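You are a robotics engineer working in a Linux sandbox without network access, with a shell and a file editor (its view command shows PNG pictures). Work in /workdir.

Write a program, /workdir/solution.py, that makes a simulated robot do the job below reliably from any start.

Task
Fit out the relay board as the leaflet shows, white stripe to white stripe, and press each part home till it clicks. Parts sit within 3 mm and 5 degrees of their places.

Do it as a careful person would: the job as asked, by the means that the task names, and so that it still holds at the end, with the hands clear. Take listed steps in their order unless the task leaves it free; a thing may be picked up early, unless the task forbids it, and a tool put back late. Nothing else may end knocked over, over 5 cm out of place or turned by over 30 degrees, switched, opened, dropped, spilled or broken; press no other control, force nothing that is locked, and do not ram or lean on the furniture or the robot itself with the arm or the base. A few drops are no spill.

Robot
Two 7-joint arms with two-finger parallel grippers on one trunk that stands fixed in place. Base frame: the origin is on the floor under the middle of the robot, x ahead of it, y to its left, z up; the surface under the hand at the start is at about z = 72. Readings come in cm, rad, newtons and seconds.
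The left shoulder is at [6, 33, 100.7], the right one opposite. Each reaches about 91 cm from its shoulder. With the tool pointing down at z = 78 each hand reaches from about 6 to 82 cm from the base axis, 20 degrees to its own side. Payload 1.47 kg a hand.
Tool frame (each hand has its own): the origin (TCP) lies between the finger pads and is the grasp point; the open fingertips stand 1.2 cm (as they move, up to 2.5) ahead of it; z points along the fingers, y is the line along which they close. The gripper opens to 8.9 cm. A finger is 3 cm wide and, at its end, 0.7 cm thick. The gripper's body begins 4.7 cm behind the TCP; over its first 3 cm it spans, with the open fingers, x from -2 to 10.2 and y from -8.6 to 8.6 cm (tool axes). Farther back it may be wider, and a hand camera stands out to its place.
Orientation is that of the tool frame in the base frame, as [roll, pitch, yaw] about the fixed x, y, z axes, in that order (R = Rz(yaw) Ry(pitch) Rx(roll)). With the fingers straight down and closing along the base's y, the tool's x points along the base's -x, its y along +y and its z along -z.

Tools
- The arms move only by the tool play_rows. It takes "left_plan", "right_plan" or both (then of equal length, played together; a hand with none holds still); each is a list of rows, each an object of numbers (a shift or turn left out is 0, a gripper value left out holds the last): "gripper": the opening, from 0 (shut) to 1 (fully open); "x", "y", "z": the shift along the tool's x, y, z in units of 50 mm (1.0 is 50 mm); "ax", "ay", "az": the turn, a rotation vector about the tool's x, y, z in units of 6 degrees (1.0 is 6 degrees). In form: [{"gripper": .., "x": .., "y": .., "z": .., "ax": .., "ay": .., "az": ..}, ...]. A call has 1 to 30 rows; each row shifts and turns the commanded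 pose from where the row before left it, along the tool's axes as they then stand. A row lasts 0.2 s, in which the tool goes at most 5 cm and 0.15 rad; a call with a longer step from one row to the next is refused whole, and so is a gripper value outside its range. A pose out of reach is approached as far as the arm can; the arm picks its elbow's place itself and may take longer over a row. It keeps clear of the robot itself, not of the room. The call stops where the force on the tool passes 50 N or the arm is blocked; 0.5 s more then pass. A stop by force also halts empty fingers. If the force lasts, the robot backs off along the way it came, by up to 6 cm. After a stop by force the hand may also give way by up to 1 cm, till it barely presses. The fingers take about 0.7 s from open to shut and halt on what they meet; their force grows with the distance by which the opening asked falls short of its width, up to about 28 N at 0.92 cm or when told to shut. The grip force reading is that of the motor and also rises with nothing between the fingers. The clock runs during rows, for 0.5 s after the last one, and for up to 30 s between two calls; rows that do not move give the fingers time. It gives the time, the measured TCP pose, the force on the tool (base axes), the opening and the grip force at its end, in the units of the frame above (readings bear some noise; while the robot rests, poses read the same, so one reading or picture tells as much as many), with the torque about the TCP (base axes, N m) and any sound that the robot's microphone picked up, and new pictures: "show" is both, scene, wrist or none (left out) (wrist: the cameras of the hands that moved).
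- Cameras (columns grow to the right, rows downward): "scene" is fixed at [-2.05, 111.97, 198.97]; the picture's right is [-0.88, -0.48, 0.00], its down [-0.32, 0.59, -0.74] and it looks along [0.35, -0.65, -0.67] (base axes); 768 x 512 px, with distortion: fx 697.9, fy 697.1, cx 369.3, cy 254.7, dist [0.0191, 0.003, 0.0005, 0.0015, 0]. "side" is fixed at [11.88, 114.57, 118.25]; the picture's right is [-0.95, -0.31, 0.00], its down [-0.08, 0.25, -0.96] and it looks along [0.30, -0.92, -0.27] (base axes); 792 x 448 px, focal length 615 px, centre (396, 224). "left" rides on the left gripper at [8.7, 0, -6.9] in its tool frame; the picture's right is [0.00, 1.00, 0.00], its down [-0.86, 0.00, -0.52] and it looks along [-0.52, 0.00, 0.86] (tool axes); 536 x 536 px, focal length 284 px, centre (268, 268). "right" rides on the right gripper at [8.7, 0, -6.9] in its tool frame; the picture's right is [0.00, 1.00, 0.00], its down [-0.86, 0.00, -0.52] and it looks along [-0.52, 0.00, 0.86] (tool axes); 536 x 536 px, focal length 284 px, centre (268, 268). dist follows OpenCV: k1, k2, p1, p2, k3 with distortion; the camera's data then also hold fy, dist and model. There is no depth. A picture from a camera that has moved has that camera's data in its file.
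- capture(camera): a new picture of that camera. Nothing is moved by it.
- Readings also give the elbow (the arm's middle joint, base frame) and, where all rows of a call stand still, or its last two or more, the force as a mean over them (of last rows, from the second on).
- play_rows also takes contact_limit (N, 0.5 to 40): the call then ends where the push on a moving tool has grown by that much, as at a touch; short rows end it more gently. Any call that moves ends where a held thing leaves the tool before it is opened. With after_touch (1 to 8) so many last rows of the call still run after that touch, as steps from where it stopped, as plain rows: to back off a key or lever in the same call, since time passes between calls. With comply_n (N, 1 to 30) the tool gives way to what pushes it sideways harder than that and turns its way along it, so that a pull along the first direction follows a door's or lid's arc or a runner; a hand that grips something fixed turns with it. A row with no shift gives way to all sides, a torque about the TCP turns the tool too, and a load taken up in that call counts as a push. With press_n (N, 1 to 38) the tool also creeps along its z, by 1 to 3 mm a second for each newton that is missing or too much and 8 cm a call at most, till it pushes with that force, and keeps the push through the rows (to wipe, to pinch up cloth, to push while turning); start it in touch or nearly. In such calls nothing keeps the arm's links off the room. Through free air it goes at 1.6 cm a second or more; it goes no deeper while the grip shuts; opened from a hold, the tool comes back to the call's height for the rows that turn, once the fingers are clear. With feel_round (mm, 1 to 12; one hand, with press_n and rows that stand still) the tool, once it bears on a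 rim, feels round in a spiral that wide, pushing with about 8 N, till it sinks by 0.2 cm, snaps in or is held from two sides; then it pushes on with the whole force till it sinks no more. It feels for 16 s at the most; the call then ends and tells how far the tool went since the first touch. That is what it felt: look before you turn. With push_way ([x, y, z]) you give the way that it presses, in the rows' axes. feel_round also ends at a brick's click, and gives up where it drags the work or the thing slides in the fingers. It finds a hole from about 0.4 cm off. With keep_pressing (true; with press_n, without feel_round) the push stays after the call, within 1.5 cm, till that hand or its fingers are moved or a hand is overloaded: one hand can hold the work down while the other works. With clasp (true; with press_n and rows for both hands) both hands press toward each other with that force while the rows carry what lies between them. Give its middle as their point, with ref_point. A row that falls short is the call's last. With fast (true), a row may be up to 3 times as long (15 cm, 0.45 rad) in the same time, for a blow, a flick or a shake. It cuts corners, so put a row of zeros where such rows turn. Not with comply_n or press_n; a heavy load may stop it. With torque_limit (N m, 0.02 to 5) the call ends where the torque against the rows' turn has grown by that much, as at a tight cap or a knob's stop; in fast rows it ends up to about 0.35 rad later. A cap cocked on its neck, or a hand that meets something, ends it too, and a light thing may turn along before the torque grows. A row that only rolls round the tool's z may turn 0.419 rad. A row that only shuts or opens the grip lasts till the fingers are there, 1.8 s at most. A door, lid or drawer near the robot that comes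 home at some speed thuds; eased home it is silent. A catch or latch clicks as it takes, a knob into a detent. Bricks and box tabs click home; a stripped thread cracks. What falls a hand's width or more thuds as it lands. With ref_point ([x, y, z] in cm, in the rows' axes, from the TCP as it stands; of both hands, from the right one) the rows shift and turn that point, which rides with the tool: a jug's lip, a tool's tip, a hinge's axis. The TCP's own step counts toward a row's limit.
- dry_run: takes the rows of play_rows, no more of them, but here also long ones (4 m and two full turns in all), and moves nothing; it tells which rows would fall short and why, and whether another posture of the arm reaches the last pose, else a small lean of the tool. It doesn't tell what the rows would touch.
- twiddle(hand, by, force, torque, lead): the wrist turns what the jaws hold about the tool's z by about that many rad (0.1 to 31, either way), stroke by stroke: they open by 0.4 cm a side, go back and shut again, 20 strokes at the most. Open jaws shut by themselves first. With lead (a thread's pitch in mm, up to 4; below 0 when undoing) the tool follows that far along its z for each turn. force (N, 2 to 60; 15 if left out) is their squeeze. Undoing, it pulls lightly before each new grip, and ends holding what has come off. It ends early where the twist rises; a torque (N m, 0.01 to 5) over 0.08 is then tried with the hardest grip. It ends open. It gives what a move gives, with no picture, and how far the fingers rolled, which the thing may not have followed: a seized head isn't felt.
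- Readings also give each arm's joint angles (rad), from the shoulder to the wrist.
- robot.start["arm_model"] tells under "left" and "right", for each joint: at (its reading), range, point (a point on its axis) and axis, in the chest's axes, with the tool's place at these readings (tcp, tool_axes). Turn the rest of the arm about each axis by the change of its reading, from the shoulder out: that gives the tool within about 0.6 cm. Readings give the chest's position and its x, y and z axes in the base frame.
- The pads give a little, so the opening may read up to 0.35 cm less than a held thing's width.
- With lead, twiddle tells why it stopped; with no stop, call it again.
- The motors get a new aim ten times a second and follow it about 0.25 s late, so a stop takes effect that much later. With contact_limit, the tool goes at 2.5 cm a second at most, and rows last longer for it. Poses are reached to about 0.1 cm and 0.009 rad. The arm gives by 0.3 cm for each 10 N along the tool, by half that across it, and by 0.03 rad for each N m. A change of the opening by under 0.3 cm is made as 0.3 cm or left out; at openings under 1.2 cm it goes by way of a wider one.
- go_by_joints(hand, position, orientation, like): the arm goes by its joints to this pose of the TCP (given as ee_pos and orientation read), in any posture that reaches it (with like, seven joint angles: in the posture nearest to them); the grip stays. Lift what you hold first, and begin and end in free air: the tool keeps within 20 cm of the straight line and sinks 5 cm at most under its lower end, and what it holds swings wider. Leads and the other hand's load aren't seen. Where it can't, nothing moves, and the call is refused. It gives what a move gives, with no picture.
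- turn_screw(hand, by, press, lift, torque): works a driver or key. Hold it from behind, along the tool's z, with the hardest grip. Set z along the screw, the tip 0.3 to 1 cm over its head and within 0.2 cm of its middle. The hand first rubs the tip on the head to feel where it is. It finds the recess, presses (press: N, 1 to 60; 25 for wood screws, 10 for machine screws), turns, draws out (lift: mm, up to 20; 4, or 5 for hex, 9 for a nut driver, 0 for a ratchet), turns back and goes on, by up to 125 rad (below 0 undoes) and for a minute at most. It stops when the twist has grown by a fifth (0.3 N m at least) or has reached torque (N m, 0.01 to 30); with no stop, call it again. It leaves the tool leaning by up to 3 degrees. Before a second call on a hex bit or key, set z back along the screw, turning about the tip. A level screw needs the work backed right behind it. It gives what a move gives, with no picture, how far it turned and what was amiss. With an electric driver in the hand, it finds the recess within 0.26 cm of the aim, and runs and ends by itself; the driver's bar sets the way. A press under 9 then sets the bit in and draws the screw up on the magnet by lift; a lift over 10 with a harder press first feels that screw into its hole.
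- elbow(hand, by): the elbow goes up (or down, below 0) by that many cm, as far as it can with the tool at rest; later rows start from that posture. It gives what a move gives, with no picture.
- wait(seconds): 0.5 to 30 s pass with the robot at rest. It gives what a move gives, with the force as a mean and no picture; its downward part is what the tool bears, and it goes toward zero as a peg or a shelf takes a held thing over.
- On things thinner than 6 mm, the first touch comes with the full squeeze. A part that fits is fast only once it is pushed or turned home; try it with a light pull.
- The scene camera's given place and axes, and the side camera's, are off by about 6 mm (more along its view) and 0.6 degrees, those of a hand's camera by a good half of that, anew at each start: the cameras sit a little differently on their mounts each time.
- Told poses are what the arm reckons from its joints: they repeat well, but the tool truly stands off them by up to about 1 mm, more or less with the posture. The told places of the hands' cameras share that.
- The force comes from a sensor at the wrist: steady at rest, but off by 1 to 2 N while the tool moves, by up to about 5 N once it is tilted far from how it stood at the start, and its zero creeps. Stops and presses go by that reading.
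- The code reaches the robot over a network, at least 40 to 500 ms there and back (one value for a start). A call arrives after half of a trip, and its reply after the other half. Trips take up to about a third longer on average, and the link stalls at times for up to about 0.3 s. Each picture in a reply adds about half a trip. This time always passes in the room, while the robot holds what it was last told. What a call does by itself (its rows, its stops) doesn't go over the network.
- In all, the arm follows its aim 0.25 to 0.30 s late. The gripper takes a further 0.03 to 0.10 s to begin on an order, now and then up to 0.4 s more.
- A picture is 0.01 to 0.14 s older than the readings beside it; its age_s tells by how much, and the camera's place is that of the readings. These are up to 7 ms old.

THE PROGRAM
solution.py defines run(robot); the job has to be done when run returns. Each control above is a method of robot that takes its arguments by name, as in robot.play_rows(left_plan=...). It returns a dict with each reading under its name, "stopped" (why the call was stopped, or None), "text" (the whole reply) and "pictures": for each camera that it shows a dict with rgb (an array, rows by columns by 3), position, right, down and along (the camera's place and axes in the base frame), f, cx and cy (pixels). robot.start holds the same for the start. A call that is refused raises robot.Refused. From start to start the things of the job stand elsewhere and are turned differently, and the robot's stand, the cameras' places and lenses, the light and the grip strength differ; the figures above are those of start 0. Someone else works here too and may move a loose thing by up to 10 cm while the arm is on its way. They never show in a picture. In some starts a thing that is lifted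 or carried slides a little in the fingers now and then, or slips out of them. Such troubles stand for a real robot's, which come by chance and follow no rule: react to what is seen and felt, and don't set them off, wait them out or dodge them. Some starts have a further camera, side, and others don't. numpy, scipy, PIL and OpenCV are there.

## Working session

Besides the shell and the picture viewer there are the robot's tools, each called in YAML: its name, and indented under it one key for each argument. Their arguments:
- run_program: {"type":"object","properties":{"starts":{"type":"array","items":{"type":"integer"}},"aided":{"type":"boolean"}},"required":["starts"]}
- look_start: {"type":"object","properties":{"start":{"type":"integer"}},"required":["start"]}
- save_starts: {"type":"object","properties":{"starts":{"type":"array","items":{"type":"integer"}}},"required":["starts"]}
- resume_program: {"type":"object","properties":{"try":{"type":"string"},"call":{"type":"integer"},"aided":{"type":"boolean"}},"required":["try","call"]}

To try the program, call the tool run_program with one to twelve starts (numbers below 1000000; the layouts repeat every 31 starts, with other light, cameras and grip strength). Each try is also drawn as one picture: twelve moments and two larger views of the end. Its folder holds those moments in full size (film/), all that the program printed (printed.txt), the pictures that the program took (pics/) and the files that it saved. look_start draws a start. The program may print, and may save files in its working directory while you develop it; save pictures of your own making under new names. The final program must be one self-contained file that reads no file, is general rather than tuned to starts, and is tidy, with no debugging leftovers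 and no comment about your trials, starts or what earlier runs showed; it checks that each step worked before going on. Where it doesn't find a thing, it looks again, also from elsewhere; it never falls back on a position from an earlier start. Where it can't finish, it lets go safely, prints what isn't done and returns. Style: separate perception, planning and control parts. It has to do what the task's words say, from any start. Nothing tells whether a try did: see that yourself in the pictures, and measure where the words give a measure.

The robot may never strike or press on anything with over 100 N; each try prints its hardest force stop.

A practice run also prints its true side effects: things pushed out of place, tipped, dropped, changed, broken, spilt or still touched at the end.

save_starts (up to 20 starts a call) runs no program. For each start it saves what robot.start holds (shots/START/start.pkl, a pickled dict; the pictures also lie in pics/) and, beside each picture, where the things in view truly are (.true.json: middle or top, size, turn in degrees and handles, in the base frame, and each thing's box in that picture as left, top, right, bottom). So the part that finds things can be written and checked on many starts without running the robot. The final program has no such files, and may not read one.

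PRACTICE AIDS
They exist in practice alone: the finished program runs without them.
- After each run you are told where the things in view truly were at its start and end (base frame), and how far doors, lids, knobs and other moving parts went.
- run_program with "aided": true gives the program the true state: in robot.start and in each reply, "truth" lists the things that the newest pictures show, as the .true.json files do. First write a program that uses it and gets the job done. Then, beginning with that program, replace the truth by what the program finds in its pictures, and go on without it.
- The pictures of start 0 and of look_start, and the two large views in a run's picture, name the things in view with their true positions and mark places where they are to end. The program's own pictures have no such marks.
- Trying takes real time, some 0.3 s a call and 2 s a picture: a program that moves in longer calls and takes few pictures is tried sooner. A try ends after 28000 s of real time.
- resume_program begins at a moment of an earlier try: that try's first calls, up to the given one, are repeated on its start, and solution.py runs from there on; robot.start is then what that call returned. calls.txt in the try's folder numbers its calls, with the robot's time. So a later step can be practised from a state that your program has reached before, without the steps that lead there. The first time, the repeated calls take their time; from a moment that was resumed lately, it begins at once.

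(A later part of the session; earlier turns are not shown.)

```bash
cd /workdir/dev; cat src/j_job.py; cat build.py; cat ed.py; cat hook.py
```

```text
# ======================================================================================
# Control: the job
# ======================================================================================

ATTEMPTS = 12
HOVER = BLADE_LENGTH + 0.7
# Looks of the left hand, mirrored for the right: the place from the board's middle, the camera's
# side and its distance.
BOARD_LOOKS = [((0, 3, 0), 180, 26), ((0, 3, 0), 90, 22), ((-3, 4, 0), 15, 21), ((-2, 4, 0), -90, 24)]
TABLE_LOOKS = [((-22, 22, -2), -150, 36), ((0, 30, -2), -140, 36), ((2, 22, -2), 140, 34),
               ((-20, 3, -2), 90, 30)]
CLOSE_LOOKS = [((x, y, -2), yaw, 24) for x, y in ((-24, 8), (-20, 30), (0, 34), (12, 20), (-2, 18), (4, 5))
               for yaw in (140, -140)]


class Job:
    """The steps of the job; each checks its result and raises Setback if that is amiss."""

    def __init__(self, robot):
        self.rig = Rig(robot)
        self.hands = list(self.rig.hands.values())
        self.room = Room(np.random.default_rng(0))
        self.planner = Planner(self.room, self.rig.hands)
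        right = self.rig.hands["right"]
        self.room.wall = (right.arm.balls(right.joints)[:, 1] - BALLS[:, 4]).min() - 0.3
        self.other, self.last_seen, self.searches = self.planner.other, None, 0
        self.start_views = [self.rig.picture(hand, robot.start) for hand in self.hands]

    # ---------------------------------------------------------------- getting about

    def go(self, hand, goal):
        """Takes a hand to a goal through free air; False if there is no way."""
        for _ in range(6):
            postures = goal and self.planner.route(hand, goal)
            if not postures:
                return False
            tools = [hand.arm.tool(posture) for posture in postures[:-1]] + [goal.tool]
            if all(self.rig.swing(hand, tool, posture) for tool, posture in zip(tools, postures)):
                return True
        return False

    def park(self, hand):
        """Takes a hand out of the way, if there is room for that."""
        rest = self.planner.rests[hand]
        if apart(hand.tool, rest.tool)[0] > 1 and not self.go(hand, rest):
            if hand.tool[2, 3] < rest.tool[2, 3]:
                self.rig.slide(hand, raised(hand.aim, 6), contact_limit=10)
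            self.go(hand, self.planner.reach(hand, rest.tool[None]))

    def leave(self, hand):
        """Draws a hand straight back from the work."""
        way_out, hand.way_out = hand.way_out, None
        if way_out is not None:
            self.rig.slide(hand, way_out)

    def check_load(self, hand):
        if hand.empty:
            raise Setback(f"the {hand.load.part.kind.name} slipped out of the {hand.name} hand")

    # ---------------------------------------------------------------- looking

    def look(self, hand, target, distance, yaw, earlier=()):
        """A list with a view of a place, or an empty one if the hand can't get one."""
        self.park(self.other(hand))
        self.rig.open(hand, FULL_OPEN)
        for goal in itertools.islice(self.planner.looks(hand, target, distance, yaw, earlier), 4):
            if self.go(hand, goal):
                return [self.rig.picture(hand)]
        return []

    def look_round(self, hand, looks, turned=0):
        side, views = hand.arm.side, []
        for place, yaw, distance in looks:
            target = self.room.board[:3, 3] + np.multiply(place, [1, side, 1])
            views += self.look(hand, target, distance, side * yaw + turned)
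        return views

    def seek_board(self):
        left, right = self.hands
        for hand, x, y, yaw in ((left, 60, -3, 170), (left, 56, 12, -150), (right, 58, -18, 160),
                                (right, 55, 0, -150), (left, 50, 25, 150)):
            for view in self.look(hand, np.array([x, y, self.room.table]), 38, yaw):
                board = find_board(view, self.room.rng)
                if board is not None:
                    return shift(board[:3, 3]) @ turn(Z, np.degrees(untwist(board)[5])), view
        raise Setback("the board is nowhere to be seen")

    def survey(self):
        """Finds the board, sets the cameras right by it and maps the table."""
        room = self.room
        board, first = self.seek_board()
        room.set_board(board)
        room.map_table(self.start_views + [first])
        near, far = [first], []
        for hand in self.hands:
            near += self.look_round(hand, BOARD_LOOKS)
            room.set_board(calibrate(near + far, room.board, room.rng))
            room.map_table([view for view in near if view.hand == hand.name])
            for look in TABLE_LOOKS:
                views = self.look_round(hand, [look])
                room.map_table(views)
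                far += views
        room.set_board(calibrate(near + far, room.board, room.rng))
        room.find_fixtures(far + [first])
        room.map_table([])
        room.find_parts(near + far)

    def search(self, kind, near):
        """Looks for a missing part, first round the place where it last was."""
        room, views = self.room, []
        if near is not None:
            place = np.array([*near[:2], room.table + 1])
            hand = self.nearer(place)
            for yaw in (180, 90 * hand.arm.side, 0):
                views += self.look(hand, place, 30, yaw, views)
                if len(views) > 1 and self.review(kind, views):
                    return
        for looks in (TABLE_LOOKS + BOARD_LOOKS[:2], CLOSE_LOOKS):
            self.searches += 1
            for hand in self.hands:
                views += self.look_round(hand, looks, 50 * (self.searches % 3 - 1))
                if self.review(kind, views):
                    return
        raise Lost(f"the {kind.name} is nowhere to be seen")

    def review(self, kind, views):
        self.room.check_parts(views, self.room.parts)
        self.room.find_parts(views)
        return self.room.loose(kind)

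    def nearer(self, place):
        return min(self.hands, key=lambda hand: np.linalg.norm(place - hand.arm.shoulder))

    def inspect(self, part, hand):
        """Two close views of a part, by which it and its neighbours are refitted."""
        room, views = self.room, []
        heading = np.degrees(np.arctan2(part.pose[1, 2], part.pose[0, 2]))
        heading += (0, 35, -35)[(room.strikes(part.pose) + part.failures // 2) % 3]
        for turned in (50, -50):
            views += self.look(hand, part.place, 18, heading + turned, views)
        if len(views) < 2:
            hand = self.other(hand)
            for turned in (50, -50):
                views += self.look(hand, part.place, 20, heading + turned, views)
        room.check_parts(views, [part], afresh=part)
        room.check_parts(views, [other for other in room.parts
                                 if other is not part and np.linalg.norm(other.place - part.place) < 9])
        if part not in room.parts:
            room.find_parts(views)
            raise Setback(f"the {part.kind.name} isn't where it was")
        return views

    def sight_load(self, hand, views):
        """Measures anew how a part sits in a hand."""
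        self.check_load(hand)
        (part, grasp), expected = hand.load, hand.load_pose
        pose = self.room.finder(part.kind, expected[:3, 3], views, part).pinched(expected, hand.tool)
        if pose is None:
            raise Setback(f"the {part.kind.name} can't be made out in the hand")
        hand.take(part, grasp, pose)

    # ---------------------------------------------------------------- handling

    def pick(self, part, insertions):
        """Picks a part up; returns the plan by which it did."""
        guess = next(self.planner.picks(part, insertions), None)
        views = self.inspect(part, guess.hand if guess else self.nearer(part.place))
        for plan in itertools.islice(self.planner.picks(part, insertions), 6):
            self.park(self.other(plan.hand))
            self.rig.open(plan.hand, plan.grasp.opening)
            if self.go(plan.hand, plan.goal):
                break
        else:
            raise Blocked(f"there is no way to take the {part.kind.name}", part, part.place)
        hand, grasp, known = plan.hand, plan.grasp, self.room.known(part)
        view = self.rig.picture(hand)
        fit = fit_part(part.kind, part.pose, [view], known, (4, 2.5, 1.5), [0.1] * 3 + [0.02] * 3)
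        if fit.support < 0.35 or apart(fit.pose, part.pose)[0] > 0.4:
            self.room.parts.remove(part)
            raise Setback(f"the {part.kind.name} has moved")
        part.pose = fit_part(part.kind, fit.pose, [view] + views, known, (2, 1.5)).pose
        tool = part.pose @ grasp.pose
        tool = raised(tool, max(0, 0.13 - clearance(tool[None], hand_boxes(grasp.width),
                                                    [self.room.slab(0)])[0]))
        hand.way_out = back_off(tool, APPROACH)
        if self.rig.slide(hand, back_off(tool, APPROACH - 1.5), tool, step=1.0, contact_limit=6):
            if apart(hand.tool, tool)[0] > 0.3:
                raise Setback(f"the fingers met something on their way to the {part.kind.name}")
            self.rig.slide(hand, back_off(hand.tool, 0.15))
        self.rig.grip(hand, 0)
        squarely = plan.purpose != "shift"
        if hand.empty or squarely and not hand.grips(grasp):
            self.rig.grip(hand, max(grasp.opening, hand.width + 0.6))
            raise Setback(f"the fingers missed the {part.kind.name}")
        hand.take(part, grasp, settled(part.kind, part.pose, hand.tool) if squarely else part.pose)
        if self.rig.slide(hand, raised(tool, 1.5), step=0.5, contact_limit=12) and not hand.empty:
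            self.release(hand, "loose")
            raise Setback(f"the {part.kind.name} is caught on something")
        hand.way_out = raised(tool, LIFT)
        self.leave(hand)
        self.check_load(hand)
        return plan

    def set_down(self, hand):
        """Lays the held part on a free spot of the table, or else on what is right below."""
        self.park(self.other(hand))
        part = hand.load.part
        for goal in itertools.islice(self.planner.set_downs(hand, part, hand.load.grasp), 6):
            if self.go(hand, goal):
                break
        self.check_load(hand)
        hand.way_out = hand.aim
        height = carry(hand.load_pose, part.kind.corners)[:, 2].min() - self.room.table
        self.rig.slide(hand, raised(hand.aim, -height - 0.2), step=0.6, contact_limit=4)
        self.release(hand, "loose")
        self.leave(hand)

    def release(self, hand, state):
        part = hand.load.part
        part.pose, part.state, hand.load = hand.load_pose, state, None
        self.rig.grip(hand, hand.width + 2 * RELEASE)

    def present(self, giver, insertions):
        """Brings both hands to a hand-over; returns its plan."""
        taker, (part, grasp) = self.other(giver), giver.load
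        for plan in itertools.islice(self.planner.passes(giver, part.kind, grasp, insertions), 8):
            if apart(giver.tool, plan.giving.tool)[0] > 0.2:
                self.park(taker)
                if not self.go(giver, plan.giving):
                    continue
            self.check_load(giver)
            self.rig.open(taker, FULL_OPEN)
            if self.go(taker, plan.taking):
                return plan
        raise Setback(f"there is no way to pass the {part.kind.name} on")

    def pass_on(self, giver, insertions):
        """Passes the held part to the other hand, which takes it by its top."""
        taker, part = self.other(giver), giver.load.part
        for _ in range(3):
            plan = self.present(giver, insertions)
            self.sight_load(giver, [self.rig.picture(taker), self.rig.picture(giver)])
            grasp, _ = taking_grasp(part.kind, giver.load.grasp, plan.insertion)
            if grasp and apart(back_off(giver.load_pose @ grasp.pose, APPROACH), taker.tool)[1] < 22:
                break
        else:
            raise Setback(f"the {part.kind.name} sits badly for passing on")
        pose = giver.load_pose
        tool = pose @ grasp.pose
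        taker.way_out = back_off(tool, APPROACH)
        self.rig.grip(taker, grasp.opening)
        if self.rig.slide(taker, back_off(tool, APPROACH - 1.5), tool, step=1.0, contact_limit=6):
            raise Setback(f"the fingers met something on their way to the {part.kind.name}")
        self.rig.grip(taker, 0)
        if not taker.grips(grasp):
            self.rig.grip(taker, max(grasp.opening, taker.width + 0.6))
            raise Setback(f"the fingers missed the {part.kind.name}")
        taker.take(part, grasp, settled(part.kind, pose, taker.tool))
        taker.way_out, giver.way_out = None, back_off(giver.aim, APPROACH)
        self.release(giver, "held")
        self.leave(giver)
        self.check_load(taker)
        return taker

    def line_up(self, hand, socket):
        """Hovers over the socket and returns the part's seat as this hand's camera sees it."""
        kind = hand.load.part.kind
        seat = self.room.seat(kind, socket)
        if self.rig.slide(hand, raised(seat @ hand.load.grasp.pose, HOVER), step=1.5, contact_limit=6):
            raise Setback(f"something is in the way above {socket}")
        view = self.rig.picture(hand)
        self.sight_load(hand, [view])
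        cover = self.room.known()[len(BOARD):] + placed(hand.load_pose, kind.boxes)
        fit = fit_board(view, self.room.board, (5, 3, 2, 1.5), cover)
        if fit.support < 0.4:
            return seat
        mouth, seen = (carry(board, np.r_[SOCKETS[socket], 0]) for board in (self.room.board, fit.pose))
        return shift(view.at_depth(seen, mouth) - mouth) @ seat

    def insert(self, hand, socket):
        """Sets the held part's blades into the socket and presses it home."""
        part, grasp = hand.load
        self.park(self.other(hand))
        tools = raised(self.room.seat(part.kind, socket) @ grasp.pose, np.array([APPROACH, 2, -0.3]))
        if not self.go(hand, self.planner.reach(hand, tools)):
            raise Setback(f"there is no way to {socket}")
        self.check_load(hand)
        hand.way_out, self.rig.clicked = tools[0], False
        for _ in range(4):
            seat = self.line_up(hand, socket)
            tool = seat @ hand.load.grasp.pose
            gap = clearance(tool[None], hand_boxes(hand.width + 2 * RELEASE), self.room.obstacles())
            if apart(tool, tools[2])[1] > 20 or gap < 0.1:
                raise Setback(f"the {part.kind.name} sits badly in the hand")
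            self.rig.slide(hand, raised(tool, HOVER - 0.2))
            self.rig.slide(hand, raised(tool, -0.3), step=0.2, contact_limit=3.5)
            self.check_load(hand)
            if not self.rig.clicked:
                self.rig.press(hand, 24, feel_round=3.5)
            entered = hand.tool[2, 3] - tool[2, 3] < 0.65 * BLADE_LENGTH
            if entered and not self.rig.clicked:
                self.rig.press(hand, 32, comply_n=2)
            if entered or self.rig.clicked:
                break
            self.rig.slide(hand, raised(hand.tool, 0.8))
        else:
            raise Setback(f"the {part.kind.name} doesn't go into {socket}")
        hand.way_out = raised(hand.tool, APPROACH)
        self.release(hand, "loose")
        self.leave(hand)
        if not self.rig.clicked:
            raise Setback(f"the {part.kind.name} didn't click into {socket}")
        if not self.room.looks_home(part, socket, [self.rig.picture(hand)]):
            raise Setback(f"the {part.kind.name} doesn't look home in {socket}")
        self.room.note_seated(part, socket)

    def press_top(self, part, socket, insertion):
        """Presses a part that stands in its socket home with the shut fingertips."""
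        hand, kind, part.pressed = insertion.hand, part.kind, True
        tool = self.room.seat(kind, socket) @ shift(0, 0, kind.top) @ turn(Z, insertion.roll) @ DOWN
        tools = raised(tool, fingertip(0) + np.array([APPROACH, 2, 0]))
        self.park(self.other(hand))
        self.rig.open(hand, 0)
        if not self.go(hand, self.planner.reach(hand, tools)):
            raise Setback(f"there is no way to {socket}")
        hand.way_out, self.rig.clicked = tools[0], False
        self.rig.slide(hand, tools[1], raised(tools[2], -0.4), step=0.3, contact_limit=4)
        for force in (22, 32):
            if not self.rig.clicked:
                self.rig.press(hand, force, comply_n=2)
        proud = hand.tool[2, 3] - tools[2, 2, 3]
        self.leave(hand)
        if not self.rig.clicked and abs(proud) > 0.2:
            raise Setback(f"the {kind.name} doesn't go home in {socket}")
        self.room.note_seated(part, socket)

    # ---------------------------------------------------------------- the whole

    def recover(self):
        """Gets both hands clear and empty."""
        for hand in self.hands:
            hand.refusals.clear()
            self.last_seen = hand.tool[:3, 3] if hand.load else self.last_seen
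            self.leave(hand)
        for hand in self.hands:
            if hand.load and hand.empty:
                self.room.parts.remove(hand.load.part)
                hand.load = None
            if hand.load:
                self.set_down(hand)

    def make_room(self, part, place):
        """Shifts the loose part that lies nearest to a place, other than the given one."""
        others = [other for other in self.room.parts if other.state == "loose"
                  and other is not part and np.linalg.norm(other.place - place) < 8]
        if others:
            other = min(others, key=lambda other: np.linalg.norm(other.place - place) + other.failures)
            other.failures += 1
            self.set_down(self.pick(other, []).hand)

    def attempt(self, kind, socket):
        """One go at getting a part into a socket; False if it has only been laid elsewhere."""
        room = self.room
        if not room.loose(kind):
            self.search(kind, self.last_seen)
        part = min(room.loose(kind), key=lambda part: (not room.stands_in(part, socket), part.failures))
        self.last_seen, part.failures = part.place, part.failures + 1
        insertions, seat = self.planner.insertions(part, socket), room.seat(kind, socket)
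        above = raised(seat, np.array([1.2, 3]))
        if not insertions or clearance(above, kind.hull, room.obstacles(part)).min() < 0.3:
            raise Blocked(f"something lies in the way at {socket}", part, seat[:3, 3])
        if room.stands_in(part, socket) and not part.pressed:
            self.inspect(part, insertions[0].hand)
            if room.stands_in(part, socket):
                self.press_top(part, socket, insertions[0])
                return True
        plan = self.pick(part, insertions)
        if plan.purpose == "shift":
            part.failures -= 1
            self.set_down(plan.hand)
            return False
        hand = plan.hand if plan.purpose == "insert" else self.pass_on(plan.hand, insertions)
        self.insert(hand, socket)
        return True

    def fit(self, kind, socket):
        """Gets a part of this kind into a socket, in several attempts if need be."""
        self.last_seen, blocked = None, None
        for _ in range(ATTEMPTS):
            try:
                self.recover()
                if blocked:
                    self.make_room(*blocked)
                blocked = None
                if self.attempt(kind, socket):
                    return
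            except Setback as setback:
                print(f"{socket}: {setback.args[0]}")
                blocked = setback.args[1:] if isinstance(setback, Blocked) else None
                if isinstance(setback, Lost):
                    return

    def check_board(self):
        """Looks the board over; a part that doesn't look home counts as loose again."""
        room = self.room
        self.recover()
        views = [view for hand in self.hands for view in self.look_round(hand, BOARD_LOOKS[::2])]
        for socket, part in list(room.seated.items()):
            chosen = best_views(views, part.place, room.known(part), 3)
            if chosen and not room.looks_home(part, socket, chosen):
                print(f"{socket}: the {part.kind.name} doesn't look home")
                room.seated.pop(socket).state = "loose"

    def fit_rest(self):
        for name, socket in LEAFLET_ORDER:
            if socket not in self.room.seated:
                self.fit(KINDS[name], socket)

    def finish(self):
        for step in (self.recover, *(functools.partial(self.park, hand) for hand in self.hands)):
            try:
                step()
            except Setback as setback:
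                print(setback)


def run(robot):
    job = Job(robot)
    try:
        job.survey()
        job.fit_rest()
        job.check_board()
        job.fit_rest()
    except Setback as setback:
        print(setback)
    job.finish()
    for name, socket in LEAFLET_ORDER:
        if socket not in job.room.seated:
            print(f"Not done: {name} into {socket}")
    if len(job.room.seated) == len(LEAFLET_ORDER):
        print("All parts are pressed home.")
import glob,sys
src=''.join(open(f).read().rstrip('\n')+'\n\n\n' for f in sorted(glob.glob('/workdir/dev/src/*.py'))).rstrip('\n')+'\n'
open('/workdir/dev/sol.py','w').write(src)
if len(sys.argv)>1:
    hook='' if sys.argv[1]=='final' else '\n\n'+open('/workdir/dev/hook.py').read()
    open('/workdir/solution.py','w').write(src+hook)
def sub(f,a,b,n=1):
    s=open('/workdir/dev/src/'+f).read();assert s.count(a)>=1,(f,a);open('/workdir/dev/src/'+f,'w').write(s.replace(a,b) if n==0 else s.replace(a,b,n))
def block(f,a,b,new):
    s=open('/workdir/dev/src/'+f).read();i=s.index(a);j=s.index(b,i+1) if b else len(s);open('/workdir/dev/src/'+f,'w').write(s[:i]+new+s[j:])
# ---- development hook (not part of the final program)
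import pickle as _pickle, time as _time, traceback as _tb
np.set_printoptions(precision=2, suppress=True, linewidth=200)
_TN = {'red relay': 'red relay', 'blue relay': 'blue relay', 'terminal block': 'terminal block',
       'fuse': 'yellow fuse', 'capacitor': 'large capacitor'}


class _Dev:
    log = None; calls = []; t = 0; n = 0; truth = []; depth = 0; ims = []; labels = []; dumps = []


def _log(*a):
    _Dev.log.write('%3d %6.1f %s%s\n' % (_Dev.n, _Dev.t, '  ' * _Dev.depth, ' '.join(map(str, a)))); _Dev.log.flush()


def _err(kind, pose):
    T = [t for t in _Dev.truth if t['name'] == _TN[kind.name]]
    if not T: return 'no truth'
    c = carry(pose, np.array([0, 0, -0.55]))
    t = min(T, key=lambda t: np.linalg.norm(t['centre'] - c)); z = pose[:3, 2]
    tilt = np.degrees(np.arccos(np.clip(z[2], -1, 1)))
    az = np.degrees(np.arctan2(z[1], z[0])) if tilt > 30 else np.degrees(np.arctan2(pose[1, 0], pose[0, 0]))
    return 'err %s dyaw %.0f tilt %.1f (true %s)' % (c - t['centre'], (t['yaw'] - az + 180) % 360 - 180, tilt, t['tilt'])


def _overlay(kind, pose, v, label):
    c = v.project(pose[:3, 3]); r = max(8, int(3.6 * v.focal / np.linalg.norm(v.eye - pose[:3, 3]))); k = 200 / (2 * r)
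    M = np.array([[k, 0, 100 - k * c[0]], [0, k, 100 - k * c[1]]]); im = cv2.warpAffine(v.raw, M, (200, 200), flags=cv2.INTER_CUBIC)
    im = (255 * (im / 255.) ** 0.7).astype(np.uint8)
    o = kind.outline(carry(inverse(pose), v.eye)); p = v.project(carry(pose, o[:, :3]))
    for u, sg in zip(p, o[:, 6]):
        u = ((u - c) * k + 100).round().astype(int)
        if (u >= 0).all() and (u < 199).all(): im[u[1]:u[1] + 2, u[0]:u[0] + 2] = (255, 0, 255) if sg else (0, 255, 255)
    cv2.putText(im, label, (2, 14), 0, 0.45, (255, 255, 0), 1)
    _Dev.ims.append(im)


class _Spy:
    def __init__(self, robot):
        self.robot, self.start, self.Refused = robot, robot.start, robot.Refused
        _Dev.calls.append(('start', {}, dict(robot.start, pictures={c: dict(p, rgb=cv2.imencode('.png', p['rgb'])[1]) for c, p in robot.start['pictures'].items() if c in HANDS})))

    def __getattr__(self, name):
        def call(**kw):
            try:
                r = getattr(self.robot, name)(**kw)
            except self.Refused as e:
                _Dev.calls.append((name, kw, str(e))); _log('REFUSED', name, str(e)[:300]); raise
            _Dev.n += 1; _Dev.t = r.get('t', _Dev.t)
            keep = dict(r)
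            if r.get('pictures'):
                keep['pictures'] = {c: dict(p, rgb=cv2.imencode('.png', p['rgb'])[1]) for c, p in r['pictures'].items()}
                _Dev.truth = r.get('truth', [])
            _Dev.calls.append((name, kw, keep))
            if name != 'capture':
                h = kw.get('hand') or ('left' if 'left_plan' in kw else 'right')
                opts = {k: v for k, v in kw.items() if k in ('contact_limit', 'press_n', 'feel_round')}
                extra = [l for l in r['text'].split('\n') if re.search('heard|felt|sank|short|slid|touch', l)]
                if name == 'go_by_joints':
                    opts = 'dq %.2f' % np.abs(np.array(r[h + '_joint angles']) - kw['like']).max()
                _log('.', name[:4], h[0], np.array(r[h + '_ee_pos']), 'F', np.round(r[h + '_contact_force'], 0), 'w', r[h + '_width'], opts or '', (r['stopped'] or '')[:90], ' | '.join(extra)[:200])
            return r
        return call


def _show(a):
    if isinstance(a, Hand): return a.name
    if isinstance(a, Part): return '%s@%s' % (a.kind.name, a.place)
    if isinstance(a, Kind): return a.name
    if isinstance(a, str): return a
    if isinstance(a, Pick): return 'Pick(%s %s slant %.0f spare %.2f)' % (a.hand.name, a.purpose, slant(a.goal.tool), a.grasp.opening - a.grasp.width)
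    if isinstance(a, Pass): return 'Pass(roll %d lean %d)' % (a.insertion.roll, a.insertion.lean)
    return ''


def _trace(cls, name):
    f = getattr(cls, name)

    def g(self, *a, **k):
        _log('>', name, *map(_show, a)); _Dev.depth += 1; t0 = _time.process_time()
        try:
            r = f(self, *a, **k)
        except Setback as e:
            _Dev.depth -= 1; _log('< SETBACK', name, e.args[0]); raise
        _Dev.depth -= 1; _log('<', name, _show(r), 'cpu %.1f' % (_time.process_time() - t0)); return r
    setattr(cls, name, g)


for _n in 'survey search inspect pick set_down present pass_on line_up insert confirm fit finish make_room check_board press_top'.split():
    if hasattr(Job, _n): _trace(Job, _n)


def _sight(name):
    f = getattr(Finder, name)

    def g(self, x, *a, **k):
        s = f(self, x, *a, **k)
        _log('  %s %s %dv' % (name, self.kind.name, len(self.views)), s.pose[:3, 3], 'sup %.2f merit %.2f' % (s.support, s.merit), s.convincing, _err(self.kind, s.pose))
        for v in self.views[:2]: _overlay(self.kind, s.pose, v, '%d %s %.2f' % (_Dev.n, name, s.support))
        return s
    setattr(Finder, name, g)


_sight('near'); _sight('anyhow')
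_sight_load = Job.sight_load


def _sl(self, hand, views, *a, **k):
    before = hand.load_pose; r = _sight_load(self, hand, views, *a, **k)
    d = untwist(inverse(before) @ hand.load_pose)
    _log('  load moved', d[:3], np.degrees(d[3:]), _err(hand.load.part.kind, hand.load_pose))
    _overlay(hand.load.part.kind, hand.load_pose, views[0], '%d load' % _Dev.n); return r


Job.sight_load = _sl
_line_up = Job.line_up


def _lu(self, hand, socket):
    r = _line_up(self, hand, socket); _log('  seat', r[:3, 3], 'moved', r[:3, 3] - self.room.seat(hand.load.part.kind, socket)[:3, 3], 'toolz %.2f' % (r @ hand.load.grasp.pose)[2, 3]); return r


Job.line_up = _lu
_looks_home = Room.looks_home
_FORCE = False


def _lh(self, part, socket, views):
    r = _looks_home(self, part, socket, views); _log('  looks_home', socket, r)
    return r and not (_FORCE and len(views) > 1)


Room.looks_home = _lh
_run = run


def run(robot, save=True):
    _Dev.log = open('log.txt', 'w')
    try:
        _run(_Spy(robot))
    except Exception:
        _log(_tb.format_exc()); print('CRASH', _tb.format_exc()[-600:])
    finally:
        if save:
            _pickle.dump(_Dev.calls, open('calls.pkl', 'wb'))
        for i in range(0, len(_Dev.ims), 48):
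            ims = _Dev.ims[i:i + 48]; ims += [ims[0] * 0] * (-len(ims) % 8)
            cv2.imwrite('fits%d.jpg' % (i // 48), np.vstack([np.hstack(ims[j:j + 8]) for j in range(0, len(ims), 8)])[..., ::-1])
```

```bash
cd /workdir/dev; awk 'length>100{print FILENAME":"FNR": "$0}' src/*.py | sed 's#src/##'; grep -n "at_depth" src/*.py
```

```text
a_geometry.py:121:             np.abs((axes * offset[..., None]).sum(1)) - half_b - (spread * half_a[..., None]).sum(1)]
b_models.py:101:         self.blades = [span((a - dx, a + dx), (b - dy, b + dy), (-self.top - BLADE_LENGTH, -self.top),
b_models.py:135:                 self.add_skin(carry(box.pose, grid), side * np.eye(3)[axis], area / len(grid), paint)
b_models.py:163:         self.hull = [Box(turn(Z, angle), np.array(facet), "part") for angle in np.arange(0, 180, 22.5)]
b_models.py:165:         for ring, z, sign in ((radius, -top, 0), (radius - chamfer, top - chamfer, 0), (disc, top, 1)):
b_models.py:167:         for ring, z, area in ((0.4 * radius, -top, 0.2), (0.8 * radius, -top, 0.39), (radius, top, 0.15)):
b_models.py:177:         self.stripe = np.concatenate([np.c_[radius * out + z * top * Z, out] for z in (-0.6, 0, 0.6)]
b_models.py:178:                                      + [np.c_[(radius + disc) / 2 * out + top * Z, unit(out / 3 + Z)]])
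b_models.py:181:         """The pose, or its twin if the part has no stripe and that is nearer to what is expected."""
b_models.py:211:          blades=[(0, 0.5, 0.25, 0.04), (0, -0.6, 0.04, 0.25)], stripe=27, chamfer=0.06, disc=1.175))}
c_vision.py:57:         """The likeliest point on the ray of a seen one, given where it is expected and how surely."""
c_vision.py:132:     outline, seen, pixels, along = outline[usable], seen[usable], pixels[usable], unit(along[usable])
c_vision.py:155:             change, slide, offset, weight = edge_equations(view, pose, outline_of(view, pose), reach)
d_room.py:16:         around = [cv2.GaussianBlur(layer, (0, 0), 4 * blur) for layer in (bright * is_open, is_open)]
d_room.py:18:         cues.append(cv2.GaussianBlur(np.dstack([green * is_open, brighter * is_open]), (0, 0), blur))
d_room.py:100:         return shift(x[:3]) @ turn(Z, np.degrees(x[3])), dict(zip(cameras, twist(x[4:].reshape(-1, 6))))
d_room.py:118:                 tops = view.project(carry(fit.pose, np.array([(x - 1.2, y - 1, 0) for x, y in SOCKETS.values()])))
e_parts.py:54:         return at, (kept == pixels).all(-1) & (seen[..., 2] < self.depth[at] + 0.4) & (seen[..., 2] > 2)
e_parts.py:224:         firsts = [climb(self.score, rivals[sector == s], NUDGE, self.rng, 3, 60) for s in set(sector)]
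e_parts.py:226:         finals = [climb(self.score, p[None], 0.7 * NUDGE, self.rng, 4, 80)[0] for p, _ in firsts[:3]]
e_parts.py:245:                 points, ahead = (carry(each, outline[:, :3] + k * outline[:, 3:6]) for k in (0, 0.01))
e_parts.py:252:         return [shift(moves[j, k]) @ turned[i] for i, j, k in peaks[np.argsort(-match[tuple(peaks.T)])[:6]]]
e_parts.py:293:         in_sight = view.inside(view.project(around), 8) & ~hidden(around, view.eye, known + view.hands)
f_scene.py:62:         fit = fit_part(part.kind, seat, views, self.known(part), (6, 4, 2, 1.5), [0.1] * 3 + [0.015] * 3)
f_scene.py:102:                 self.clutter.append(span(x[[run.start, run.stop - 1], 0], y[0, j] + np.array([0, 2.5]),
f_scene.py:119:             grid = self.grid + np.multiply.outer(kind.half.min() + np.array([0.3, 1.6, 3]), Z)[:, None, None]
g_arm.py:76:             rise, fall = (np.arccos(np.clip((a * a + length ** 2 - b * b) / (2 * a * length), -1, 1))
h_plan.py:69:     rolls = np.arange(0, 360, 10) if kind.round else np.add.outer((0, 90, 180, 270), (0, -5, 5, -10, 10))
h_plan.py:80:         faces = [ground_grid((0.05 - deep, deep), (0.05 - kind.top, kind.top), side * width / 2, 0.1)
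h_plan.py:141:             tool = shift(36, 33 * hand.arm.side, room.table + 26) @ turn(Z, 140 * hand.arm.side) @ DOWN
h_plan.py:150:         boxes = [box for box in self.room.obstacles() if box.pose[2, 3] + box.half[2] > self.room.table + 9]
h_plan.py:154:             between_arms = np.linalg.norm(balls[..., None, :] - other.arm.balls(other_joints), axis=-1)
h_plan.py:155:             hand_gaps = [box_distance(b, balls) for b in placed(other.arm.tool(other_joints), other.boxes)]
h_plan.py:156:             gaps = np.min([gaps, (between_arms - BALLS[:, 4]).min(-1) - 2, np.min(hand_gaps, 0) - 1], 0)
h_plan.py:174:         strain += 3 * np.maximum(0, np.abs(joints[..., [0, 2, 4, 6]]) - [2.6, 1.8, 2.6, 2.6]).sum(-1)
h_plan.py:219:             moves = [back * inward + up * Z for back, up in ((0, 5), (6, 5), (4, 12), (14, 10), (24, 14))]
h_plan.py:227:         paths = [(0, i, 1) for i in vias] + [(0, *pair, 1) for pair in itertools.permutations(vias, 2)]
h_plan.py:228:         paths.sort(key=lambda path: len(path) + np.abs(np.diff([stops[i] for i in path], axis=0)).sum())
h_plan.py:246:             cost += 10 * np.maximum(0, 0.65 - np.linalg.norm(rays - unit(view.eye - target), axis=1))
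h_plan.py:281:                 sorted(choices, key=lambda choice: choice[0])[:5], (25, 35, 45, 55, 65), (0, 25, -25), (0, 25, -25),
h_plan.py:283:             part = turn(Z, swing) @ turn(X, -side * tip) @ turn(Z, 90 * side) @ DOWN @ inverse(grasp.pose)
h_plan.py:310:         for hand, grasp, goal in itertools.islice(self.grasps(part, passing_grasps(part), givers), 20):
h_plan.py:331:                 gap = np.min([shut] + [clearance(back_off(tools[rows], distance), boxes, obstacles, 0.6)
h_plan.py:334:                 options += [(c + extra, i, hand, width + 2 * spare) for c, i, g in zip(cost, rows, gap)
h_plan.py:353:         return clearance(raised(tool, np.array([0, 8.0])), hand_boxes(FULL_OPEN), resting, 4.0).min() > 3.5
h_plan.py:364:         lowest = kind.half[0] if kind.round and not up[2] else -carry(flat, kind.corners)[:, 2].min()
h_plan.py:376:             if clearance(tools, boxes, room.obstacles(part)).min() > 0.5 and self.clear_of_rest(hand, tool):
j_job.py:9: BOARD_LOOKS = [((0, 3, 0), 180, 26), ((0, 3, 0), 90, 22), ((-3, 4, 0), 15, 21), ((-2, 4, 0), -90, 24)]
j_job.py:12: CLOSE_LOOKS = [((x, y, -2), yaw, 24) for x, y in ((-24, 8), (-20, 30), (0, 34), (12, 20), (-2, 18), (4, 5))
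j_job.py:147:                                  if other is not part and np.linalg.norm(other.place - part.place) < 9])
j_job.py:157:         pose = self.room.finder(part.kind, expected[:3, 3], views, part).pinched(expected, hand.tool)
j_job.py:244:             if grasp and apart(back_off(giver.load_pose @ grasp.pose, APPROACH), taker.tool)[1] < 22:
j_job.py:269:         if self.rig.slide(hand, raised(seat @ hand.load.grasp.pose, HOVER), step=1.5, contact_limit=6):
j_job.py:277:         mouth, seen = (carry(board, np.r_[SOCKETS[socket], 0]) for board in (self.room.board, fit.pose))
j_job.py:284:         tools = raised(self.room.seat(part.kind, socket) @ grasp.pose, np.array([APPROACH, 2, -0.3]))
j_job.py:357:             other = min(others, key=lambda other: np.linalg.norm(other.place - place) + other.failures)
j_job.py:366:         part = min(room.loose(kind), key=lambda part: (not room.stands_in(part, socket), part.failures))
src/c_vision.py:51:    def at_depth(self, seen, expected, doubt=np.inf):
src/j_job.py:278:        return shift(view.at_depth(seen, mouth) - mouth) @ seat
```

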